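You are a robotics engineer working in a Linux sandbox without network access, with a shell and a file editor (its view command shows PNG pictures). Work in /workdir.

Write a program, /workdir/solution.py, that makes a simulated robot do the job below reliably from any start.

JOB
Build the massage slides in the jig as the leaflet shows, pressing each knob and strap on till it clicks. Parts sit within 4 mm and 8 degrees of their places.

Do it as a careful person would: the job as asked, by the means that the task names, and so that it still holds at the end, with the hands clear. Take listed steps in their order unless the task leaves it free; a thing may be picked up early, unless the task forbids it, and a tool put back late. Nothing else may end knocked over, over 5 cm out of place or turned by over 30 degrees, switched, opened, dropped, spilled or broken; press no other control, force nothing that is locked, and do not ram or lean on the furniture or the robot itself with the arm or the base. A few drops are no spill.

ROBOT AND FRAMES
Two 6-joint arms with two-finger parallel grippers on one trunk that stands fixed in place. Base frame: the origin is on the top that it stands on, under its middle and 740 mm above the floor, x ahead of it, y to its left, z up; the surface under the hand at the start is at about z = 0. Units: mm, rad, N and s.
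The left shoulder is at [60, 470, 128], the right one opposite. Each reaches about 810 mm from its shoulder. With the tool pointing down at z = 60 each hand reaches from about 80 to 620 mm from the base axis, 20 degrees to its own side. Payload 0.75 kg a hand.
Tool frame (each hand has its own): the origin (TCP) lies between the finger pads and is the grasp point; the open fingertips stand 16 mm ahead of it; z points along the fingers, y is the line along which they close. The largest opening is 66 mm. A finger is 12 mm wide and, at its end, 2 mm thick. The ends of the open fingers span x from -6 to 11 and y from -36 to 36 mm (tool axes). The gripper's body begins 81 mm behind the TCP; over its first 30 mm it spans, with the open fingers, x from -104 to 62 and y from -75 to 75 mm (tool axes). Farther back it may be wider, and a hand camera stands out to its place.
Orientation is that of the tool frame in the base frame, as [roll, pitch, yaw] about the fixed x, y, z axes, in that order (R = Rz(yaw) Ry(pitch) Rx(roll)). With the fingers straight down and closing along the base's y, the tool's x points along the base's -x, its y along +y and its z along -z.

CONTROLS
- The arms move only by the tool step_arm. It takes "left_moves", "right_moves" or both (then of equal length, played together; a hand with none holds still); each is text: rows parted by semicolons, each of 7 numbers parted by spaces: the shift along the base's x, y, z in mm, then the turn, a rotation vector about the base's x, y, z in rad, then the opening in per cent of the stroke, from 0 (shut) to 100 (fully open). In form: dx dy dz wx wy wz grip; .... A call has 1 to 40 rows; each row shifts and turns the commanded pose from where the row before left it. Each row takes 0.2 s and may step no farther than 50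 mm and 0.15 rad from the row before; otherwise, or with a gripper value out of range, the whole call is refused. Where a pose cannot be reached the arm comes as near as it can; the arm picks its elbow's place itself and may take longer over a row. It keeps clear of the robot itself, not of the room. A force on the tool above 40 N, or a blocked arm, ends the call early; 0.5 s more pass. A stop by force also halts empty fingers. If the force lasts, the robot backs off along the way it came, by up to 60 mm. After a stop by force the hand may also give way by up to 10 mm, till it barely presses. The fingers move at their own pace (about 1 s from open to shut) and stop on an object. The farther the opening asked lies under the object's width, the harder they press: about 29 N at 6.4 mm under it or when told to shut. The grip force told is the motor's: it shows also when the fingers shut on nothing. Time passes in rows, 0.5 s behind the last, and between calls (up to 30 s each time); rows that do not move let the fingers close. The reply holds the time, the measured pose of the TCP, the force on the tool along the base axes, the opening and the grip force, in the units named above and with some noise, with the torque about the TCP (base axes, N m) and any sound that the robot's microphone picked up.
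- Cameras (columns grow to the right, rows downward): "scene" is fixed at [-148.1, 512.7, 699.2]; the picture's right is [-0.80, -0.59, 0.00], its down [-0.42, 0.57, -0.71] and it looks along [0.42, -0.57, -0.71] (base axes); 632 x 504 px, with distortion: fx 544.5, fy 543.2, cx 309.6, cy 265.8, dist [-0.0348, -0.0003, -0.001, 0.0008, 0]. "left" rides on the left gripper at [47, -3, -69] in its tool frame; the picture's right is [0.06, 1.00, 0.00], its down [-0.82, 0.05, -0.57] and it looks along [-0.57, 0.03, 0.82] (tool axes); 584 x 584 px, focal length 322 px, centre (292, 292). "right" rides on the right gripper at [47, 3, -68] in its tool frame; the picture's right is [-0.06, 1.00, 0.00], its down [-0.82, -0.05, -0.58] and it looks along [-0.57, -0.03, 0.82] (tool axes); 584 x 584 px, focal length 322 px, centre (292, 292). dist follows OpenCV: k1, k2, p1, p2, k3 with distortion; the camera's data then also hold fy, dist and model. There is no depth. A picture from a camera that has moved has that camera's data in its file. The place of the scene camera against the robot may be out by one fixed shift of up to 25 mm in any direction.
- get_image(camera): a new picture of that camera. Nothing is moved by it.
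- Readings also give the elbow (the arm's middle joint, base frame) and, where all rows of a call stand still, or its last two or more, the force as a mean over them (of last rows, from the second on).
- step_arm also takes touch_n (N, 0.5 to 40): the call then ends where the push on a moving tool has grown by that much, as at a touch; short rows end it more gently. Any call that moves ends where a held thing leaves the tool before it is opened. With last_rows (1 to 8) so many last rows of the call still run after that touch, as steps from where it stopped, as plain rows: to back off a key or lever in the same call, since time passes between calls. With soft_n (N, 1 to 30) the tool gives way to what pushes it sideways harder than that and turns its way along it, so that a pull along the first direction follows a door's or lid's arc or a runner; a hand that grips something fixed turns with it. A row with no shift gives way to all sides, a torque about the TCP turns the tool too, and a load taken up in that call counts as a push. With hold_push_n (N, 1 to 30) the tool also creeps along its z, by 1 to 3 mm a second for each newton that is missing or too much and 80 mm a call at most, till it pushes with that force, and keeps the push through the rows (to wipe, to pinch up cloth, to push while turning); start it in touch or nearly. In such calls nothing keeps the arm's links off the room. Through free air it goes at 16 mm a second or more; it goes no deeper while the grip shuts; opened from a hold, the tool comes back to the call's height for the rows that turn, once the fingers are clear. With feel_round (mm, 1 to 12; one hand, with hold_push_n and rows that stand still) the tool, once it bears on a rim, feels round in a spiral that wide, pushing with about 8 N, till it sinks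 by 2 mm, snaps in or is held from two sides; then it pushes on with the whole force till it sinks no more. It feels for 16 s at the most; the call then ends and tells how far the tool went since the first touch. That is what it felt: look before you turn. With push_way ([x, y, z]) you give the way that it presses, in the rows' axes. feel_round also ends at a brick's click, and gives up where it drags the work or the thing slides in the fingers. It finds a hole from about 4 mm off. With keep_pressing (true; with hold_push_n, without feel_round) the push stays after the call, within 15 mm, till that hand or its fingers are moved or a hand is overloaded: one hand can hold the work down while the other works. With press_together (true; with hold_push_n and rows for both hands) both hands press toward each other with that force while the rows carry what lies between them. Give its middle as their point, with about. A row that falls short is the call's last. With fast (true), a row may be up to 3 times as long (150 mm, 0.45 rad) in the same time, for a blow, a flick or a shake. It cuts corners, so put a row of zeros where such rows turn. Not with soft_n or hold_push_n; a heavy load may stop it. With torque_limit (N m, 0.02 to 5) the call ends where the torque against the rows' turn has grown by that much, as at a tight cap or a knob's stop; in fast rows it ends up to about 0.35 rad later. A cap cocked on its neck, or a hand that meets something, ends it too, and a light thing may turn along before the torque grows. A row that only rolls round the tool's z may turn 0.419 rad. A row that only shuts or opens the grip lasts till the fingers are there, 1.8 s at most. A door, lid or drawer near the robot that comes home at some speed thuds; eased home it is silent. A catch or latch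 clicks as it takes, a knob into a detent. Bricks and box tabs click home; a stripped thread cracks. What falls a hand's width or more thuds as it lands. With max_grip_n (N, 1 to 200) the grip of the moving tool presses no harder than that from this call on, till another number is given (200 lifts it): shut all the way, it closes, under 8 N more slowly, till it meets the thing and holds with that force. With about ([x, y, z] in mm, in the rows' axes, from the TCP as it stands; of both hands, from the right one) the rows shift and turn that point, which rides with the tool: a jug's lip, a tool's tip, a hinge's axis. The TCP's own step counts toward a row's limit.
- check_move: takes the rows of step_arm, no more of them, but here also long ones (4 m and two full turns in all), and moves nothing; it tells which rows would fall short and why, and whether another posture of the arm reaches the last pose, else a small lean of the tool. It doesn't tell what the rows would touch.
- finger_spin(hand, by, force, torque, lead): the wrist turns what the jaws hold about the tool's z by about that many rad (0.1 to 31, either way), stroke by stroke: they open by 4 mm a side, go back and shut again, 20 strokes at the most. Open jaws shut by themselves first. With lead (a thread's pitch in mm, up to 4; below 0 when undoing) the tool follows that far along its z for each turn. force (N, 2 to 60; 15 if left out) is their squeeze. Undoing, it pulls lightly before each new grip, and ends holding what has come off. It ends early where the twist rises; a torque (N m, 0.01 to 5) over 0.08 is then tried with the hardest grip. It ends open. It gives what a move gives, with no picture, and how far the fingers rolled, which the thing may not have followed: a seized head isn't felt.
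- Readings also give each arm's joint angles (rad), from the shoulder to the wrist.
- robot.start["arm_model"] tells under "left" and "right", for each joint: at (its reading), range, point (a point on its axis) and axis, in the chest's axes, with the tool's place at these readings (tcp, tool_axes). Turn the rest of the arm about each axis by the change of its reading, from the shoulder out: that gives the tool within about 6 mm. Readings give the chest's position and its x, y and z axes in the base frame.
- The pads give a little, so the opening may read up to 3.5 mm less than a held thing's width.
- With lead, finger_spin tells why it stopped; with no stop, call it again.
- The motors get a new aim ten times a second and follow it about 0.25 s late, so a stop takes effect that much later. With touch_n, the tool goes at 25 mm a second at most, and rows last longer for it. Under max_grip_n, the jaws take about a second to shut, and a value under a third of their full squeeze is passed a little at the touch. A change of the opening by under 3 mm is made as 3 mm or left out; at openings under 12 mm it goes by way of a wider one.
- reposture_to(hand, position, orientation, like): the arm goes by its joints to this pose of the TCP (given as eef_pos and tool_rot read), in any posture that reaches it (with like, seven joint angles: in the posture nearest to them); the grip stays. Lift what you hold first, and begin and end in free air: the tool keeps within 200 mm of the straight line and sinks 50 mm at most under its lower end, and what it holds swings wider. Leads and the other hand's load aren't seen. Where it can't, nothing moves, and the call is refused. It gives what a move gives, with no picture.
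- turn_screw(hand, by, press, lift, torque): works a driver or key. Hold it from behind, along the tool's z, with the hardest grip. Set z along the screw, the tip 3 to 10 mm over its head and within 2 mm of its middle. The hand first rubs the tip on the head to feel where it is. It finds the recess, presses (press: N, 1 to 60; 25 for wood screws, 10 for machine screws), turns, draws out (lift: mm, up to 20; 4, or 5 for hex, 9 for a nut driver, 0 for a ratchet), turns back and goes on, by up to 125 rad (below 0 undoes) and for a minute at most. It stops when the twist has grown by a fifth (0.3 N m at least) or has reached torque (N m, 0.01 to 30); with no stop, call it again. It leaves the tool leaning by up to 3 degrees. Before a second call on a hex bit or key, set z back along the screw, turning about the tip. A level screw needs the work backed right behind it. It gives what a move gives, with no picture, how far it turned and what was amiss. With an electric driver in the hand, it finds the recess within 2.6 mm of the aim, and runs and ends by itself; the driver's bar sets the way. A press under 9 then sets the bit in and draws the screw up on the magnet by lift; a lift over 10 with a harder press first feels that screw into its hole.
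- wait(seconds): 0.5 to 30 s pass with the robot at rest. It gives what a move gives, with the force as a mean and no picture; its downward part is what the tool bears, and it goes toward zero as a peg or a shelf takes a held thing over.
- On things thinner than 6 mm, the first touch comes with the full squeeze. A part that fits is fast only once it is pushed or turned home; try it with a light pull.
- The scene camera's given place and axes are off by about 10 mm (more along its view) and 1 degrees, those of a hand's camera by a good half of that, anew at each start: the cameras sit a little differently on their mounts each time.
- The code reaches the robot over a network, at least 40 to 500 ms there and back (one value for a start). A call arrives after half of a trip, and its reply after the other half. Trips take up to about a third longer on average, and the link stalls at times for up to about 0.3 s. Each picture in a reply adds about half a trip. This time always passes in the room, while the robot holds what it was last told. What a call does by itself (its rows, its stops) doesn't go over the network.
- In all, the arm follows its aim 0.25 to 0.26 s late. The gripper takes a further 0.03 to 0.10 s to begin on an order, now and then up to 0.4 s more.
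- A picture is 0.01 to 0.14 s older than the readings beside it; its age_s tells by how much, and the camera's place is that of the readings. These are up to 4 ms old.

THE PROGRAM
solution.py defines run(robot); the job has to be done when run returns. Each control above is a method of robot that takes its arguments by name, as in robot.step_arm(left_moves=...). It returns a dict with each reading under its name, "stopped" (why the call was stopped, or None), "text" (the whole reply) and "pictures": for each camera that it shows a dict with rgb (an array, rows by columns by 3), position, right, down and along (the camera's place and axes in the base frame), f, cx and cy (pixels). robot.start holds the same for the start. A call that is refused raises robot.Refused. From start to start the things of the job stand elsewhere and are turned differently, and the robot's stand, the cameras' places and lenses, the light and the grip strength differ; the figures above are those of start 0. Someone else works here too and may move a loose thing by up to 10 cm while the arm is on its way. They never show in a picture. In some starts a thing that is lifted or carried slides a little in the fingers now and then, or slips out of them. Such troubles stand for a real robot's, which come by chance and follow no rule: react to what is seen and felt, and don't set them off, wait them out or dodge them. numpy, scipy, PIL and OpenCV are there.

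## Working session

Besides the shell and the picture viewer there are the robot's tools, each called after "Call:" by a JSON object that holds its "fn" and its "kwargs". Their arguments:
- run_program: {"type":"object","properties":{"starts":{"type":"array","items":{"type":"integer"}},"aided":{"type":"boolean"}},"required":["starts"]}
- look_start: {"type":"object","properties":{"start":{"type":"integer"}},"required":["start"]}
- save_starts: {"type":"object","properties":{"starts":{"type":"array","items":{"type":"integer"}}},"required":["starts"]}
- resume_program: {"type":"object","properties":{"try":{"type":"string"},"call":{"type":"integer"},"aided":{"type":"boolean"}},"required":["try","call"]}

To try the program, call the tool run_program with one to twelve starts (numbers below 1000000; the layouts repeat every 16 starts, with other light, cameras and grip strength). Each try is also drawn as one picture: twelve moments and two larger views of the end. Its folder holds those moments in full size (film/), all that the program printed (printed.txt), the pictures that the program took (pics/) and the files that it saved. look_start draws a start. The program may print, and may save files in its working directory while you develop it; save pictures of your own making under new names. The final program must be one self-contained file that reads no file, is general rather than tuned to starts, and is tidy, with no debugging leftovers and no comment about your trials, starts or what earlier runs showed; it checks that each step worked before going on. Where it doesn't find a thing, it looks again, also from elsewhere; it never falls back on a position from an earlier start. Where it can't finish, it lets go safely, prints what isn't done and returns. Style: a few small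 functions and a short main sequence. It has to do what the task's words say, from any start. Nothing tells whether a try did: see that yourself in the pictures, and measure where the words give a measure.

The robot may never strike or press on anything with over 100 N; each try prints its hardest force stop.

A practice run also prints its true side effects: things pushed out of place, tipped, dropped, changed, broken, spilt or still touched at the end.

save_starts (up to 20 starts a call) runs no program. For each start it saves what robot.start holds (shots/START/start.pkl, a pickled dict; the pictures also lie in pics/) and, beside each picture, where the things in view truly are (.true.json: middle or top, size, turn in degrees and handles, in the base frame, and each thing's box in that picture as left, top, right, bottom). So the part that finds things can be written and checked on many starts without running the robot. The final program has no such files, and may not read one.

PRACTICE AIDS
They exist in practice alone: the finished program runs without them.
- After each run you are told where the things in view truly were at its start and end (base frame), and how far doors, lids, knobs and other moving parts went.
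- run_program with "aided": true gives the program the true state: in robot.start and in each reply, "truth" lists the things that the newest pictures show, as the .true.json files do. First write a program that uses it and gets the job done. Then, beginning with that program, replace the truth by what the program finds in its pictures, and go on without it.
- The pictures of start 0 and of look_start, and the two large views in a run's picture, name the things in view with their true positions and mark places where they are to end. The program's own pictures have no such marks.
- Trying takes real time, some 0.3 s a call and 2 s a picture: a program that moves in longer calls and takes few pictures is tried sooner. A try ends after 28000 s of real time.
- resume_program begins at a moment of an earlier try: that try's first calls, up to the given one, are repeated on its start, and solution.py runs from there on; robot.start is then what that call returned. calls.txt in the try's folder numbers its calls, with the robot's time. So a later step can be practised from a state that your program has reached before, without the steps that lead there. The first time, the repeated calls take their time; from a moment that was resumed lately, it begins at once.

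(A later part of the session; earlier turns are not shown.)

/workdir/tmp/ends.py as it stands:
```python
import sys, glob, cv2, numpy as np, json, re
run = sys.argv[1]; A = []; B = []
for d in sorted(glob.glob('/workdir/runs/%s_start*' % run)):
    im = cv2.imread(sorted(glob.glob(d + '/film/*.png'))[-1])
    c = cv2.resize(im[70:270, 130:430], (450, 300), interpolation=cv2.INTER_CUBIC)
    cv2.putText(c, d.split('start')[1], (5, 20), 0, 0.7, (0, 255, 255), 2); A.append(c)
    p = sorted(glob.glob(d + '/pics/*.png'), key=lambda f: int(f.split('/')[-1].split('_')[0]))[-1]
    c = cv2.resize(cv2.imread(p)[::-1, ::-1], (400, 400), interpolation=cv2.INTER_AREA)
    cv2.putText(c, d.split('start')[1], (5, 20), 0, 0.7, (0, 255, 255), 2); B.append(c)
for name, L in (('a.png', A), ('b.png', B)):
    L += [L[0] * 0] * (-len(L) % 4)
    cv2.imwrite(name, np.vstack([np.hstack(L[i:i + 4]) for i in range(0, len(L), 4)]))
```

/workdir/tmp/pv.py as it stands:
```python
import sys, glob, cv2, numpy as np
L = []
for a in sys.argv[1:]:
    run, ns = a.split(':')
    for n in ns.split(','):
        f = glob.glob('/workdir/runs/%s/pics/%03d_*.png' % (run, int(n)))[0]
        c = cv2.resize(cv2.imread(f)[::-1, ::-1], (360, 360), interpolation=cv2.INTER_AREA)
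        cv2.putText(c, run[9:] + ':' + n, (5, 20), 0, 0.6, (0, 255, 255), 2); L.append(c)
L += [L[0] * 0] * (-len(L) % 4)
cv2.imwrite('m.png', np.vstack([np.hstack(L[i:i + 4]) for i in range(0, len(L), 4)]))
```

Call:
{"fn": "run_program", "kwargs": {"starts": [176,193,178,179,180,181,183,184,185,187,191,198], "aided": false}}

```text
start 176: the program ran to its end; ended at 1788 s after 932 calls; force stops 0; side effects: none; picture: runs/035_start176/film.png
truly, at the start (base frame, mm): left-foot massage sole middle [277.0, 312.0, 15.0], turned 94.0 degrees; right-foot massage sole middle [358.0, -502.0, 15.0], turned 77.0 degrees; large red knob middle [299.0, 129.0, 12.0], turned -99.0 degrees; ribbed green knob middle [347.0, 121.0, 11.0], turned -99.0 degrees; small white knob middle [307.0, 176.0, 11.0], turned -99.0 degrees; ribbed green knob middle [260.0, 184.0, 11.0], turned -99.0 degrees; large red knob middle [205.0, 144.0, 12.0], turned -99.0 degrees; ribbed green knob middle [252.0, 137.0, 11.0], turned -99.0 degrees; large red knob middle [354.0, 168.0, 12.0], turned -99.0 degrees; small white knob middle [212.0, 192.0, 11.0], turned -99.0 degrees; sandal strap middle [606.0, 232.0, 26.0], turned 15.0 degrees; large red knob middle [313.0, -344.0, 12.0], turned -103.0 degrees; ribbed green knob middle [231.0, -275.0, 11.0], turned -103.0 degrees; small white knob middle [220.0, -321.0, 11.0], turned -103.0 degrees; ribbed green knob middle [277.0, -286.0, 11.0], turned -103.0 degrees; large red knob middle [266.0, -333.0, 12.0], turned -103.0 degrees
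truly, at the end (base frame, mm): left-foot massage sole middle [319.0, -44.0, 24.0], turned -89.0 degrees; right-foot massage sole middle [320.0, -157.0, 24.0], turned -90.0 degrees; large red knob middle [362.0, -60.0, 39.0], turned -133.0 degrees; ribbed green knob middle [361.0, -26.0, 39.0], turned -143.0 degrees; ribbed green knob middle [328.0, -39.0, 39.0], turned -101.0 degrees; large red knob middle [225.0, -45.0, 39.0], turned -112.0 degrees; ribbed green knob middle [261.0, -44.0, 39.0], turned -83.0 degrees; small white knob middle [295.0, -48.0, 38.0], turned 126.0 degrees; sandal strap middle [360.0, -43.0, 53.0], turned 91.0 degrees; large red knob middle [363.0, -141.0, 39.0], turned -89.0 degrees; ribbed green knob middle [262.0, -157.0, 39.0], turned -105.0 degrees; small white knob middle [296.0, -153.0, 38.0], turned -103.0 degrees; ribbed green knob middle [329.0, -161.0, 39.0], turned -106.0 degrees; large red knob middle [226.0, -157.0, 39.0], turned -74.0 degrees; ribbed green knob middle [362.0, -175.0, 39.0], turned -90.0 degrees; sandal strap middle [361.0, -158.0, 53.0], turned 90.0 degrees
Trying again: the strap is not where it was.
Trying again: the strap did not click.
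Both slides are built.

start 193: the program ran to its end; ended at 1746 s after 721 calls; force stops 0; side effects: none; picture: runs/035_start193/film.png
truly, at the start (base frame, mm): left-foot massage sole middle [266.0, 386.0, 15.0], turned -58.0 degrees; right-foot massage sole middle [249.0, -486.0, 15.0], turned 162.0 degrees; large red knob middle [245.0, 142.0, 12.0], turned -77.0 degrees; ribbed green knob middle [292.0, 153.0, 11.0], turned -77.0 degrees; small white knob middle [235.0, 189.0, 11.0], turned -77.0 degrees; ribbed green knob middle [188.0, 179.0, 11.0], turned -77.0 degrees; large red knob middle [152.0, 121.0, 12.0], turned -77.0 degrees; ribbed green knob middle [199.0, 132.0, 11.0], turned -77.0 degrees; large red knob middle [282.0, 200.0, 12.0], turned -77.0 degrees; small white knob middle [141.0, 168.0, 11.0], turned -77.0 degrees; sandal strap middle [567.0, 186.0, 26.0], turned 121.0 degrees; large red knob middle [312.0, -289.0, 12.0], turned -95.0 degrees; ribbed green knob middle [220.0, -232.0, 11.0], turned -95.0 degrees; small white knob middle [216.0, -280.0, 11.0], turned -95.0 degrees; ribbed green knob middle [268.0, -236.0, 11.0], turned -95.0 degrees; large red knob middle [264.0, -284.0, 12.0], turned -95.0 degrees
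truly, at the end (base frame, mm): left-foot massage sole middle [319.0, 7.0, 24.0], turned -89.0 degrees; right-foot massage sole middle [320.0, -107.0, 24.0], turned -90.0 degrees; ribbed green knob middle [261.0, 6.0, 39.0], turned -61.0 degrees; large red knob middle [225.0, 6.0, 39.0], turned -100.0 degrees; ribbed green knob middle [328.0, 11.0, 39.0], turned -76.0 degrees; large red knob middle [403.0, -9.0, 39.0], turned -62.0 degrees; small white knob middle [295.0, 2.0, 38.0], turned -46.0 degrees; sandal strap middle [360.0, 7.0, 53.0], turned 91.0 degrees; ribbed green knob middle [262.0, -107.0, 39.0], turned -112.0 degrees; small white knob middle [296.0, -103.0, 38.0], turned -111.0 degrees; ribbed green knob middle [329.0, -111.0, 39.0], turned -80.0 degrees; large red knob middle [226.0, -107.0, 39.0], turned -66.0 degrees; large red knob middle [404.0, -92.0, 39.0], turned -96.0 degrees; small white knob middle [400.0, -126.0, 38.0], turned -80.0 degrees; sandal strap middle [361.0, -108.0, 53.0], turned 90.0 degrees; heart charm middle [265.0, 615.0, 15.0], turned -110.0 degrees
Both slides are built.

start 178: the program ran to its end; ended at 1607 s after 794 calls; force stops 0; side effects: none; picture: runs/035_start178/film.png
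truly, at the start (base frame, mm): left-foot massage sole middle [125.0, 228.0, 15.0], turned -100.0 degrees; right-foot massage sole middle [333.0, -581.0, 15.0], turned -84.0 degrees; large red knob middle [326.0, 44.0, 12.0], turned -92.0 degrees; ribbed green knob middle [374.0, 43.0, 11.0], turned -92.0 degrees; small white knob middle [327.0, 92.0, 11.0], turned -92.0 degrees; ribbed green knob middle [279.0, 94.0, 11.0], turned -92.0 degrees; large red knob middle [230.0, 47.0, 12.0], turned -92.0 degrees; ribbed green knob middle [278.0, 46.0, 11.0], turned -92.0 degrees; large red knob middle [375.0, 91.0, 12.0], turned -92.0 degrees; small white knob middle [231.0, 95.0, 11.0], turned -92.0 degrees; sandal strap middle [447.0, 292.0, 26.0], turned -124.0 degrees; large red knob middle [301.0, -387.0, 12.0], turned -86.0 degrees; ribbed green knob middle [202.0, -346.0, 11.0], turned -86.0 degrees; small white knob middle [205.0, -394.0, 11.0], turned -86.0 degrees; ribbed green knob middle [250.0, -343.0, 11.0], turned -86.0 degrees; large red knob middle [253.0, -391.0, 12.0], turned -86.0 degrees
truly, at the end (base frame, mm): left-foot massage sole middle [319.0, -93.0, 24.0], turned -90.0 degrees; right-foot massage sole middle [318.0, -206.0, 24.0], turned -90.0 degrees; ribbed green knob middle [328.0, -89.0, 39.0], turned -120.0 degrees; large red knob middle [225.0, -93.0, 39.0], turned -105.0 degrees; ribbed green knob middle [261.0, -93.0, 39.0], turned -105.0 degrees; large red knob middle [403.0, -109.0, 39.0], turned 162.0 degrees; small white knob middle [295.0, -97.0, 38.0], turned -135.0 degrees; sandal strap middle [360.0, -93.0, 53.0], turned -90.0 degrees; ribbed green knob middle [260.0, -206.0, 39.0], turned -87.0 degrees; small white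 knob middle [294.0, -202.0, 38.0], turned 50.0 degrees; ribbed green knob middle [327.0, -210.0, 39.0], turned -72.0 degrees; large red knob middle [224.0, -206.0, 39.0], turned -56.0 degrees; large red knob middle [403.0, -191.0, 39.0], turned -72.0 degrees; sandal strap middle [359.0, -206.0, 53.0], turned 90.0 degrees; heart charm middle [264.0, 515.0, 15.0], turned -110.0 degrees; star charm middle [316.0, 515.0, 15.0], turned -65.0 degrees
Trying again: the fingers shut beside the red knob.
Both slides are built.

start 179: the program ran to its end; ended at 1610 s after 789 calls; force stops 0; side effects: none; picture: runs/035_start179/film.png
truly, at the start (base frame, mm): left-foot massage sole middle [203.0, 292.0, 15.0], turned -95.0 degrees; right-foot massage sole middle [432.0, -547.0, 15.0], turned 68.0 degrees; large red knob middle [206.0, 79.0, 12.0], turned -78.0 degrees; ribbed green knob middle [253.0, 89.0, 11.0], turned -78.0 degrees; small white knob middle [197.0, 126.0, 11.0], turned -78.0 degrees; ribbed green knob middle [150.0, 116.0, 11.0], turned -78.0 degrees; large red knob middle [112.0, 60.0, 12.0], turned -78.0 degrees; ribbed green knob middle [159.0, 69.0, 11.0], turned -78.0 degrees; large red knob middle [244.0, 136.0, 12.0], turned -78.0 degrees; small white knob middle [103.0, 107.0, 11.0], turned -78.0 degrees; sandal strap middle [553.0, 211.0, 26.0], turned 172.0 degrees; large red knob middle [292.0, -357.0, 12.0], turned -69.0 degrees; ribbed green knob middle [230.0, -330.0, 11.0], turned -69.0 degrees; large red knob middle [247.0, -375.0, 12.0], turned -69.0 degrees; ribbed green knob middle [274.0, -313.0, 11.0], turned -69.0 degrees; large red knob middle [319.0, -295.0, 12.0], turned -69.0 degrees
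truly, at the end (base frame, mm): left-foot massage sole middle [319.0, -44.0, 24.0], turned -89.0 degrees; right-foot massage sole middle [320.0, -157.0, 24.0], turned -90.0 degrees; large red knob middle [362.0, -60.0, 39.0], turned -108.0 degrees; ribbed green knob middle [362.0, -26.0, 39.0], turned -76.0 degrees; small white knob middle [399.0, -24.0, 38.0], turned -65.0 degrees; ribbed green knob middle [261.0, -44.0, 39.0], turned -48.0 degrees; large red knob middle [225.0, -45.0, 39.0], turned -118.0 degrees; ribbed green knob middle [262.0, -157.0, 39.0], turned -109.0 degrees; large red knob middle [403.0, -58.0, 39.0], turned 132.0 degrees; small white knob middle [295.0, -48.0, 38.0], turned 57.0 degrees; sandal strap middle [360.0, -43.0, 53.0], turned 91.0 degrees; large red knob middle [363.0, -140.0, 39.0], turned -54.0 degrees; ribbed green knob middle [329.0, -161.0, 39.0], turned -69.0 degrees; small white knob middle [400.0, -176.0, 38.0], turned -54.0 degrees; ribbed green knob middle [363.0, -174.0, 39.0], turned -56.0 degrees; large red knob middle [226.0, -157.0, 39.0], turned -40.0 degrees
Trying again: the right sole is not where it was.
Both slides are built.

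start 180: the program ran to its end; ended at 1726 s after 699 calls; force stops 0; side effects: none; picture: runs/035_start180/film.png
truly, at the start (base frame, mm): left-foot massage sole middle [264.0, 293.0, 15.0], turned -111.0 degrees; right-foot massage sole middle [402.0, -578.0, 15.0], turned -35.0 degrees; large red knob middle [262.0, 77.0, 12.0], turned -97.0 degrees; ribbed green knob middle [310.0, 71.0, 11.0], turned -97.0 degrees; small white knob middle [268.0, 125.0, 11.0], turned -97.0 degrees; ribbed green knob middle [220.0, 130.0, 11.0], turned -97.0 degrees; large red knob middle [167.0, 88.0, 12.0], turned -97.0 degrees; ribbed green knob middle [214.0, 83.0, 11.0], turned -97.0 degrees; large red knob middle [315.0, 119.0, 12.0], turned -97.0 degrees; small white knob middle [172.0, 136.0, 11.0], turned -97.0 degrees; sandal strap middle [480.0, 116.0, 26.0], turned 69.0 degrees; large red knob middle [280.0, -358.0, 12.0], turned -98.0 degrees; ribbed green knob middle [191.0, -297.0, 11.0], turned -98.0 degrees; small white knob middle [185.0, -345.0, 11.0], turned -98.0 degrees; ribbed green knob middle [239.0, -304.0, 11.0], turned -98.0 degrees; large red knob middle [232.0, -351.0, 12.0], turned -98.0 degrees
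truly, at the end (base frame, mm): left-foot massage sole middle [321.0, -44.0, 24.0], turned -90.0 degrees; right-foot massage sole middle [321.0, -155.0, 24.0], turned -90.0 degrees; large red knob middle [364.0, -60.0, 39.0], turned 9.0 degrees; ribbed green knob middle [364.0, -26.0, 39.0], turned -98.0 degrees; small white knob middle [401.0, -25.0, 38.0], turned -82.0 degrees; ribbed green knob middle [330.0, -40.0, 39.0], turned -82.0 degrees; large red knob middle [227.0, -44.0, 39.0], turned -97.0 degrees; ribbed green knob middle [263.0, -44.0, 39.0], turned -125.0 degrees; large red knob middle [405.0, -59.0, 39.0], turned -113.0 degrees; small white knob middle [297.0, -48.0, 38.0], turned 27.0 degrees; sandal strap middle [362.0, -43.0, 53.0], turned 90.0 degrees; ribbed green knob middle [263.0, -156.0, 39.0], turned -99.0 degrees; small white knob middle [297.0, -152.0, 38.0], turned -101.0 degrees; ribbed green knob middle [330.0, -160.0, 39.0], turned -99.0 degrees; large red knob middle [227.0, -156.0, 39.0], turned -69.0 degrees; large red knob middle [405.0, -139.0, 39.0], turned -84.0 degrees
Both slides are built.

start 181: the program ran to its end; ended at 1287 s after 670 calls; force stops 0; side effects: none; picture: runs/035_start181/film.png
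truly, at the start (base frame, mm): left-foot massage sole middle [296.0, 90.0, 15.0], turned -70.0 degrees; right-foot massage sole middle [217.0, -741.0, 15.0], turned 35.0 degrees; large red knob middle [266.0, -117.0, 12.0], turned -84.0 degrees; ribbed green knob middle [314.0, -112.0, 11.0], turned -84.0 degrees; small white knob middle [261.0, -69.0, 11.0], turned -84.0 degrees; ribbed green knob middle [213.0, -75.0, 11.0], turned -84.0 degrees; large red knob middle [171.0, -128.0, 12.0], turned -84.0 degrees; ribbed green knob middle [218.0, -122.0, 11.0], turned -84.0 degrees; large red knob middle [309.0, -64.0, 12.0], turned -84.0 degrees; small white knob middle [165.0, -80.0, 11.0], turned -84.0 degrees; sandal strap middle [546.0, 51.0, 26.0], turned 91.0 degrees; large red knob middle [348.0, -527.0, 12.0], turned -92.0 degrees; ribbed green knob middle [253.0, -477.0, 11.0], turned -92.0 degrees; small white knob middle [252.0, -525.0, 11.0], turned -92.0 degrees; ribbed green knob middle [301.0, -478.0, 11.0], turned -92.0 degrees; large red knob middle [300.0, -526.0, 12.0], turned -92.0 degrees
truly, at the end (base frame, mm): left-foot massage sole middle [319.0, -244.0, 24.0], turned -89.0 degrees; right-foot massage sole middle [320.0, -356.0, 24.0], turned -89.0 degrees; large red knob middle [362.0, -261.0, 39.0], turned -113.0 degrees; ribbed green knob middle [261.0, -244.0, 39.0], turned -112.0 degrees; large red knob middle [225.0, -245.0, 39.0], turned -98.0 degrees; ribbed green knob middle [328.0, -240.0, 39.0], turned -127.0 degrees; small white knob middle [295.0, -248.0, 38.0], turned -112.0 degrees; sandal strap middle [360.0, -244.0, 53.0], turned -90.0 degrees; ribbed green knob middle [262.0, -356.0, 39.0], turned -59.0 degrees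; small white knob middle [296.0, -352.0, 38.0], turned -45.0 degrees; ribbed green knob middle [329.0, -360.0, 39.0], turned -59.0 degrees; large red knob middle [226.0, -357.0, 39.0], turned -45.0 degrees; ribbed green knob middle [363.0, -372.0, 39.0], turned -45.0 degrees; large red knob middle [404.0, -339.0, 39.0], turned -59.0 degrees; small white knob middle [400.0, -373.0, 38.0], turned -45.0 degrees; sandal strap middle [361.0, -355.0, 53.0], turned -90.0 degrees
Trying again: the right sole is not where it was.
Both slides are built.

start 183: the program ran to its end; ended at 1754 s after 798 calls; force stops 0; side effects: none; picture: runs/035_start183/film.png
truly, at the start (base frame, mm): left-foot massage sole middle [263.0, 324.0, 15.0], turned -98.0 degrees; right-foot massage sole middle [331.0, -553.0, 15.0], turned 9.0 degrees; large red knob middle [371.0, 120.0, 12.0], turned -99.0 degrees; ribbed green knob middle [418.0, 112.0, 11.0], turned -99.0 degrees; small white knob middle [379.0, 167.0, 11.0], turned -99.0 degrees; ribbed green knob middle [331.0, 175.0, 11.0], turned -99.0 degrees; large red knob middle [276.0, 135.0, 12.0], turned -99.0 degrees; ribbed green knob middle [323.0, 128.0, 11.0], turned -99.0 degrees; large red knob middle [426.0, 159.0, 12.0], turned -99.0 degrees; small white knob middle [284.0, 183.0, 11.0], turned -99.0 degrees; sandal strap middle [548.0, 177.0, 26.0], turned -1.0 degrees; large red knob middle [297.0, -332.0, 12.0], turned -92.0 degrees; ribbed green knob middle [203.0, -281.0, 11.0], turned -92.0 degrees; small white knob middle [201.0, -329.0, 11.0], turned -92.0 degrees; ribbed green knob middle [251.0, -283.0, 11.0], turned -92.0 degrees; large red knob middle [249.0, -331.0, 12.0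], turned -92.0 degrees
truly, at the end (base frame, mm): left-foot massage sole middle [319.0, -43.0, 24.0], turned -89.0 degrees; right-foot massage sole middle [321.0, -155.0, 24.0], turned -90.0 degrees; large red knob middle [363.0, -60.0, 39.0], turned -113.0 degrees; ribbed green knob middle [362.0, -26.0, 39.0], turned -157.0 degrees; small white knob middle [399.0, -24.0, 38.0], turned -98.0 degrees; ribbed green knob middle [328.0, -39.0, 39.0], turned 95.0 degrees; large red knob middle [225.0, -44.0, 39.0], turned -114.0 degrees; ribbed green knob middle [261.0, -44.0, 39.0], turned -82.0 degrees; large red knob middle [404.0, -58.0, 39.0], turned -159.0 degrees; small white knob middle [296.0, -47.0, 38.0], turned -33.0 degrees; sandal strap middle [360.0, -43.0, 53.0], turned -90.0 degrees; ribbed green knob middle [263.0, -155.0, 39.0], turned -106.0 degrees; small white knob middle [297.0, -151.0, 38.0], turned -94.0 degrees; ribbed green knob middle [330.0, -159.0, 39.0], turned -91.0 degrees; large red knob middle [227.0, -155.0, 39.0], turned -77.0 degrees; ribbed green knob middle [364.0, -172.0, 39.0], turned -92.0 degrees
Both slides are built.

start 184: the program ran to its end; ended at 1455 s after 711 calls; force stops 0; side effects: none; picture: runs/035_start184/film.png
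truly, at the start (base frame, mm): left-foot massage sole middle [514.0, 287.0, 15.0], turned 89.0 degrees; right-foot massage sole middle [364.0, -564.0, 15.0], turned -15.0 degrees; large red knob middle [260.0, 78.0, 12.0], turned -99.0 degrees; ribbed green knob middle [308.0, 70.0, 11.0], turned -99.0 degrees; small white knob middle [268.0, 126.0, 11.0], turned -99.0 degrees; ribbed green knob middle [221.0, 133.0, 11.0], turned -99.0 degrees; large red knob middle [166.0, 94.0, 12.0], turned -99.0 degrees; ribbed green knob middle [213.0, 86.0, 11.0], turned -99.0 degrees; large red knob middle [316.0, 118.0, 12.0], turned -99.0 degrees; small white knob middle [173.0, 141.0, 11.0], turned -99.0 degrees; sandal strap middle [431.0, 94.0, 26.0], turned 118.0 degrees; large red knob middle [312.0, -328.0, 12.0], turned -88.0 degrees; ribbed green knob middle [214.0, -284.0, 11.0], turned -88.0 degrees; small white knob middle [216.0, -332.0, 11.0], turned -88.0 degrees; ribbed green knob middle [262.0, -282.0, 11.0], turned -88.0 degrees; large red knob middle [264.0, -330.0, 12.0], turned -88.0 degrees
truly, at the end (base frame, mm): left-foot massage sole middle [319.0, -43.0, 24.0], turned -89.0 degrees; right-foot massage sole middle [320.0, -157.0, 24.0], turned -90.0 degrees; small white knob middle [399.0, -24.0, 38.0], turned -80.0 degrees; ribbed green knob middle [328.0, -39.0, 39.0], turned 158.0 degrees; large red knob middle [225.0, -44.0, 39.0], turned -98.0 degrees; ribbed green knob middle [261.0, -44.0, 39.0], turned -67.0 degrees; large red knob middle [403.0, -58.0, 39.0], turned -142.0 degrees; small white knob middle [295.0, -47.0, 38.0], turned -66.0 degrees; sandal strap middle [360.0, -43.0, 53.0], turned 91.0 degrees; ribbed green knob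 middle [262.0, -157.0, 39.0], turned -100.0 degrees; small white knob middle [296.0, -153.0, 38.0], turned -86.0 degrees; ribbed green knob middle [329.0, -161.0, 39.0], turned -74.0 degrees; large red knob middle [226.0, -157.0, 39.0], turned -70.0 degrees; large red knob middle [404.0, -141.0, 39.0], turned -57.0 degrees; small white knob middle [400.0, -175.0, 38.0], turned -71.0 degrees; sandal strap middle [361.0, -157.0, 53.0], turned -90.0 degrees
Trying again: the red knob is not where it was.
Both slides are built.

start 185: the program ran to its end; ended at 1523 s after 662 calls; force stops 0; side effects: none; picture: runs/035_start185/film.png
truly, at the start (base frame, mm): left-foot massage sole middle [350.0, 450.0, 15.0], turned 58.0 degrees; right-foot massage sole middle [272.0, -390.0, 15.0], turned 63.0 degrees; large red knob middle [246.0, 175.0, 12.0], turned -94.0 degrees; ribbed green knob middle [294.0, 171.0, 11.0], turned -94.0 degrees; small white knob middle [250.0, 223.0, 11.0], turned -94.0 degrees; ribbed green knob middle [202.0, 226.0, 11.0], turned -94.0 degrees; large red knob middle [150.0, 182.0, 12.0], turned -94.0 degrees; ribbed green knob middle [198.0, 178.0, 11.0], turned -94.0 degrees; large red knob middle [298.0, 219.0, 12.0], turned -94.0 degrees; small white knob middle [154.0, 230.0, 11.0], turned -94.0 degrees; sandal strap middle [482.0, 266.0, 26.0], turned 173.0 degrees; large red knob middle [354.0, -226.0, 12.0], turned -93.0 degrees; ribbed green knob middle [261.0, -173.0, 11.0], turned -93.0 degrees; small white knob middle [258.0, -221.0, 11.0], turned -93.0 degrees; ribbed green knob middle [308.0, -176.0, 11.0], turned -93.0 degrees; large red knob middle [306.0, -224.0, 12.0], turned -93.0 degrees
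truly, at the end (base frame, mm): left-foot massage sole middle [320.0, 57.0, 24.0], turned -90.0 degrees; right-foot massage sole middle [319.0, -56.0, 24.0], turned -90.0 degrees; small white knob middle [400.0, 75.0, 38.0], turned -94.0 degrees; ribbed green knob middle [329.0, 61.0, 39.0], turned -95.0 degrees; large red knob middle [226.0, 57.0, 39.0], turned -81.0 degrees; ribbed green knob middle [262.0, 57.0, 39.0], turned -81.0 degrees; large red knob middle [404.0, 41.0, 39.0], turned -95.0 degrees; small white knob middle [296.0, 53.0, 38.0], turned -77.0 degrees; sandal strap middle [361.0, 57.0, 53.0], turned -90.0 degrees; ribbed green knob middle [261.0, -56.0, 39.0], turned -109.0 degrees; small white knob middle [295.0, -52.0, 38.0], turned -95.0 degrees; ribbed green knob middle [328.0, -60.0, 39.0], turned -78.0 degrees; large red knob middle [225.0, -56.0, 39.0], turned -62.0 degrees; large red knob middle [403.0, -40.0, 39.0], turned -91.0 degrees; small white knob middle [399.0, -74.0, 38.0], turned -76.0 degrees; sandal strap middle [360.0, -56.0, 53.0], turned 90.0 degrees
Both slides are built.

start 187: the program ran to its end; ended at 1506 s after 755 calls; force stops 0; side effects: none; picture: runs/035_start187/film.png
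truly, at the start (base frame, mm): left-foot massage sole middle [235.0, 293.0, 15.0], turned -79.0 degrees; right-foot massage sole middle [332.0, -589.0, 15.0], turned -18.0 degrees; large red knob middle [316.0, 103.0, 12.0], turned -87.0 degrees; ribbed green knob middle [364.0, 105.0, 11.0], turned -87.0 degrees; small white knob middle [313.0, 151.0, 11.0], turned -87.0 degrees; ribbed green knob middle [265.0, 148.0, 11.0], turned -87.0 degrees; large red knob middle [220.0, 97.0, 12.0], turned -87.0 degrees; ribbed green knob middle [268.0, 100.0, 11.0], turned -87.0 degrees; large red knob middle [361.0, 153.0, 12.0], turned -87.0 degrees; small white knob middle [218.0, 145.0, 11.0], turned -87.0 degrees; sandal strap middle [460.0, 242.0, 26.0], turned 92.0 degrees; large red knob middle [305.0, -361.0, 12.0], turned -81.0 degrees; ribbed green knob middle [202.0, -329.0, 11.0], turned -81.0 degrees; small white knob middle [210.0, -376.0, 11.0], turned -81.0 degrees; ribbed green knob middle [250.0, -321.0, 11.0], turned -81.0 degrees; large red knob middle [257.0, -368.0, 12.0], turned -81.0 degrees
truly, at the end (base frame, mm): left-foot massage sole middle [319.0, -43.0, 24.0], turned -90.0 degrees; right-foot massage sole middle [318.0, -156.0, 24.0], turned -90.0 degrees; small white knob middle [399.0, -25.0, 38.0], turned -71.0 degrees; ribbed green knob middle [261.0, -43.0, 39.0], turned -70.0 degrees; large red knob middle [225.0, -43.0, 39.0], turned -100.0 degrees; ribbed green knob middle [328.0, -39.0, 39.0], turned -86.0 degrees; large red knob middle [403.0, -59.0, 39.0], turned -148.0 degrees; small white knob middle [295.0, -47.0, 38.0], turned 156.0 degrees; sandal strap middle [360.0, -43.0, 53.0], turned -90.0 degrees; ribbed green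 knob middle [260.0, -156.0, 39.0], turned -80.0 degrees; small white knob middle [294.0, -152.0, 38.0], turned -82.0 degrees; ribbed green knob middle [327.0, -160.0, 39.0], turned -65.0 degrees; large red knob middle [224.0, -156.0, 39.0], turned -51.0 degrees; large red knob middle [403.0, -141.0, 39.0], turned -63.0 degrees; small white knob middle [398.0, -175.0, 38.0], turned -51.0 degrees; sandal strap middle [359.0, -156.0, 53.0], turned -90.0 degrees
Trying again: the right sole is not where it was.
Both slides are built.

start 191: the program ran to its end; ended at 1550 s after 714 calls; force stops 0; side effects: none; picture: runs/035_start191/film.png
truly, at the start (base frame, mm): left-foot massage sole middle [339.0, 378.0, 15.0], turned -97.0 degrees; right-foot massage sole middle [348.0, -432.0, 15.0], turned 89.0 degrees; large red knob middle [316.0, 180.0, 12.0], turned -85.0 degrees; ribbed green knob middle [364.0, 184.0, 11.0], turned -85.0 degrees; small white knob middle [312.0, 228.0, 11.0], turned -85.0 degrees; ribbed green knob middle [264.0, 224.0, 11.0], turned -85.0 degrees; large red knob middle [220.0, 172.0, 12.0], turned -85.0 degrees; ribbed green knob middle [268.0, 176.0, 11.0], turned -85.0 degrees; large red knob middle [360.0, 232.0, 12.0], turned -85.0 degrees; small white knob middle [216.0, 220.0, 11.0], turned -85.0 degrees; sandal strap middle [451.0, 162.0, 26.0], turned 2.0 degrees; large red knob middle [319.0, -231.0, 12.0], turned -76.0 degrees; ribbed green knob middle [214.0, -207.0, 11.0], turned -76.0 degrees; small white knob middle [226.0, -254.0, 11.0], turned -76.0 degrees; ribbed green knob middle [261.0, -196.0, 11.0], turned -76.0 degrees; large red knob middle [273.0, -242.0, 12.0], turned -76.0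 degrees
truly, at the end (base frame, mm): left-foot massage sole middle [320.0, 57.0, 24.0], turned -90.0 degrees; right-foot massage sole middle [319.0, -57.0, 24.0], turned -90.0 degrees; large red knob middle [363.0, 40.0, 39.0], turned -101.0 degrees; ribbed green knob middle [363.0, 74.0, 39.0], turned -87.0 degrees; ribbed green knob middle [262.0, 57.0, 39.0], turned -86.0 degrees; large red knob middle [226.0, 57.0, 39.0], turned -83.0 degrees; ribbed green knob middle [329.0, 61.0, 39.0], turned -86.0 degrees; small white knob middle [296.0, 53.0, 38.0], turned -68.0 degrees; sandal strap middle [361.0, 57.0, 53.0], turned -90.0 degrees; ribbed green knob middle [261.0, -57.0, 39.0], turned -94.0 degrees; small white knob middle [295.0, -53.0, 38.0], turned -78.0 degrees; ribbed green knob middle [328.0, -61.0, 39.0], turned -63.0 degrees; large red knob middle [225.0, -56.0, 39.0], turned -61.0 degrees; ribbed green knob middle [362.0, -74.0, 39.0], turned -77.0 degrees; large red knob middle [403.0, -41.0, 39.0], turned -76.0 degrees; small white knob middle [398.0, -75.0, 38.0], turned -62.0 degrees
Both slides are built.

start 198: the program ran to its end; ended at 1660 s after 784 calls; force stops 0; side effects: none; picture: runs/035_start198/film.png
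truly, at the start (base frame, mm): left-foot massage sole middle [386.0, 217.0, 15.0], turned -34.0 degrees; right-foot massage sole middle [245.0, -644.0, 15.0], turned 79.0 degrees; large red knob middle [299.0, -21.0, 12.0], turned -88.0 degrees; ribbed green knob middle [347.0, -18.0, 11.0], turned -88.0 degrees; small white knob middle [297.0, 27.0, 11.0], turned -88.0 degrees; ribbed green knob middle [249.0, 25.0, 11.0], turned -88.0 degrees; ribbed green knob middle [251.0, -23.0, 11.0], turned -88.0 degrees; large red knob middle [345.0, 30.0, 12.0], turned -88.0 degrees; sandal strap middle [571.0, 166.0, 26.0], turned 156.0 degrees; large red knob middle [343.0, -422.0, 12.0], turned -83.0 degrees; ribbed green knob middle [242.0, -386.0, 11.0], turned -83.0 degrees; small white knob middle [247.0, -434.0, 11.0], turned -83.0 degrees; ribbed green knob middle [289.0, -380.0, 11.0], turned -83.0 degrees; large red knob middle [295.0, -428.0, 12.0], turned -83.0 degrees; ribbed green knob middle [337.0, -375.0, 11.0], turned -83.0 degrees; large red knob middle [385.0, -369.0, 12.0], turned -83.0 degrees
truly, at the end (base frame, mm): left-foot massage sole middle [319.0, -145.0, 24.0], turned -90.0 degrees; right-foot massage sole middle [318.0, -256.0, 24.0], turned -90.0 degrees; ribbed green knob middle [362.0, -128.0, 39.0], turned -87.0 degrees; ribbed green knob middle [328.0, -141.0, 39.0], turned -120.0 degrees; large red knob middle [225.0, -145.0, 39.0], turned -104.0 degrees; ribbed green knob middle [261.0, -145.0, 39.0], turned -101.0 degrees; small white knob middle [295.0, -149.0, 38.0], turned -116.0 degrees; sandal strap middle [360.0, -145.0, 53.0], turned -90.0 degrees; large red knob middle [362.0, -240.0, 39.0], turned -66.0 degrees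; ribbed green knob middle [260.0, -256.0, 39.0], turned -65.0 degrees; small white knob middle [294.0, -252.0, 38.0], turned -53.0 degrees; ribbed green knob middle [327.0, -260.0, 39.0], turned -67.0 degrees; large red knob middle [224.0, -256.0, 39.0], turned -38.0 degrees; small white knob middle [398.0, -275.0, 38.0], turned -36.0 degrees; sandal strap middle [359.0, -257.0, 53.0], turned 90.0 degrees; star charm middle [316.0, 465.0, 15.0], turned -65.0 degrees
Both slides are built.
```

```bash
cd /workdir/tmp; python3 ends.py 035; python3 - <<'E'
import re,glob,os
L=[l.split() for l in open('/workdir/runs/035_start176/calls.txt')]
imgs=[int(l[0]) for l in L if l[-1]=='get_image']
P=sorted((int(os.path.basename(f).split('_')[0]),os.path.basename(f).split('_')[1][0]) for f in glob.glob('/workdir/runs/035_start176/pics/*.png') if '/000_' not in f)
print([(i,'%d%s'%p) for i,p in zip(imgs,P) if 600<i])
E
```

```text
[(612, '661l'), (617, '666l'), (619, '668l'), (623, '672l'), (643, '693r'), (645, '695r'), (647, '697r'), (655, '705r'), (659, '710r'), (670, '721r'), (674, '725r'), (680, '731r'), (684, '735r'), (695, '746r'), (697, '749r'), (702, '754r'), (705, '757r'), (707, '759r'), (728, '780r'), (748, '800r'), (767, '820r'), (785, '838r'), (819, '872r'), (825, '879r'), (828, '882r'), (831, '885r'), (851, '905l'), (857, '911l'), (862, '917l'), (873, '928l'), (876, '931l'), (882, '937l'), (886, '941l'), (897, '952l'), (902, '958r'), (908, '964r'), (913, '969r'), (915, '971r')]
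```

View /workdir/tmp/a.png

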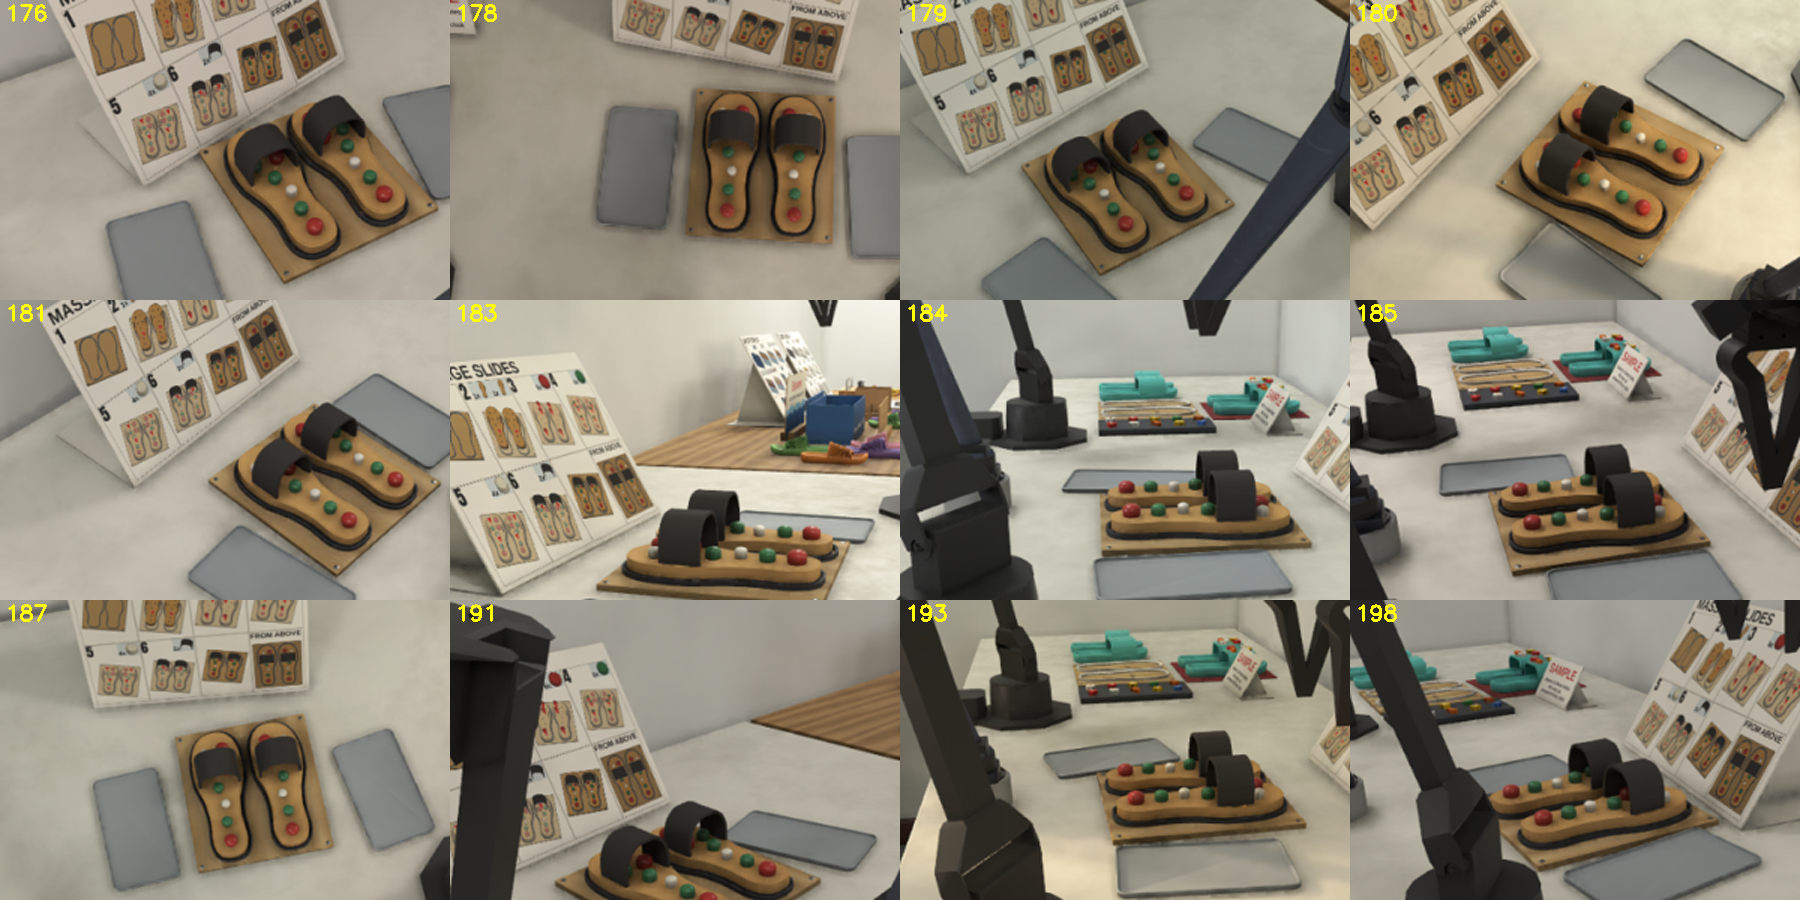

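```bash
cd /workdir/tmp; python3 pv.py 035_start176:754,759,780,800,820,838,882,885; awk '$1>=707 && $1<=850 {d=$2-p; printf "%s:%.1f%s ", $1, d, ($4=="get_image"?"I":($4=="reposture_to"?"R":""))} {p=$2}' ../runs/035_start176/calls.txt
```

```text
707:0.1I 708:1.1 709:1.0 710:1.0 711:1.0 712:1.2 713:1.0 714:0.9 715:1.3 716:1.2 717:1.2 718:1.2 719:1.2 720:1.1 721:1.2 722:1.2 723:1.2 724:1.2 725:1.2 726:1.2 727:1.0 728:0.0I 729:1.1 730:1.0 731:1.0 732:1.0 733:1.0 734:1.0 735:1.0 736:1.2 737:1.2 738:1.2 739:1.2 740:1.1 741:1.2 742:1.2 743:1.2 744:1.2 745:1.4 746:1.2 747:0.9 748:0.1I 749:1.3 750:1.0 751:1.0 752:1.0 753:1.0 754:0.9 755:1.1 756:1.2 757:1.2 758:1.3 759:1.2 760:1.2 761:1.2 762:1.4 763:1.2 764:1.2 765:1.2 766:1.0 767:0.0I 768:1.1 769:1.0 770:1.0 771:0.9 772:1.2 773:1.0 774:1.0 775:1.2 776:1.2 777:1.2 778:1.2 779:1.2 780:1.2 781:1.2 782:1.2 783:1.2 784:0.9 785:0.1I 786:1.1 787:1.0 788:1.0 789:1.0 790:1.0 791:0.9 792:1.0 793:1.2 794:1.2 795:1.2 796:1.3 797:1.2 798:1.2 799:1.2 800:1.2 801:1.2 802:1.2 803:1.2 804:1.3 805:1.4 806:8.3 807:0.9 808:1.0 809:1.0 810:1.0 811:1.0 812:1.0 813:0.9 814:1.0 815:1.0 816:1.6 817:1.6 818:2.6 819:0.1I 820:1.6 821:1.0 822:1.2 823:2.0 824:1.6 825:0.1I 826:6.4 827:1.0 828:0.1I 829:1.3 830:1.0 831:0.1I 832:1.1 833:1.0 834:1.0 835:1.0 836:1.0 837:1.0 838:1.0 839:1.2 840:1.3 841:1.1 842:1.2 843:1.2 844:1.2 845:1.0 846:1.6 847:1.6 848:12.4 849:8.8 850:5.0 
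```

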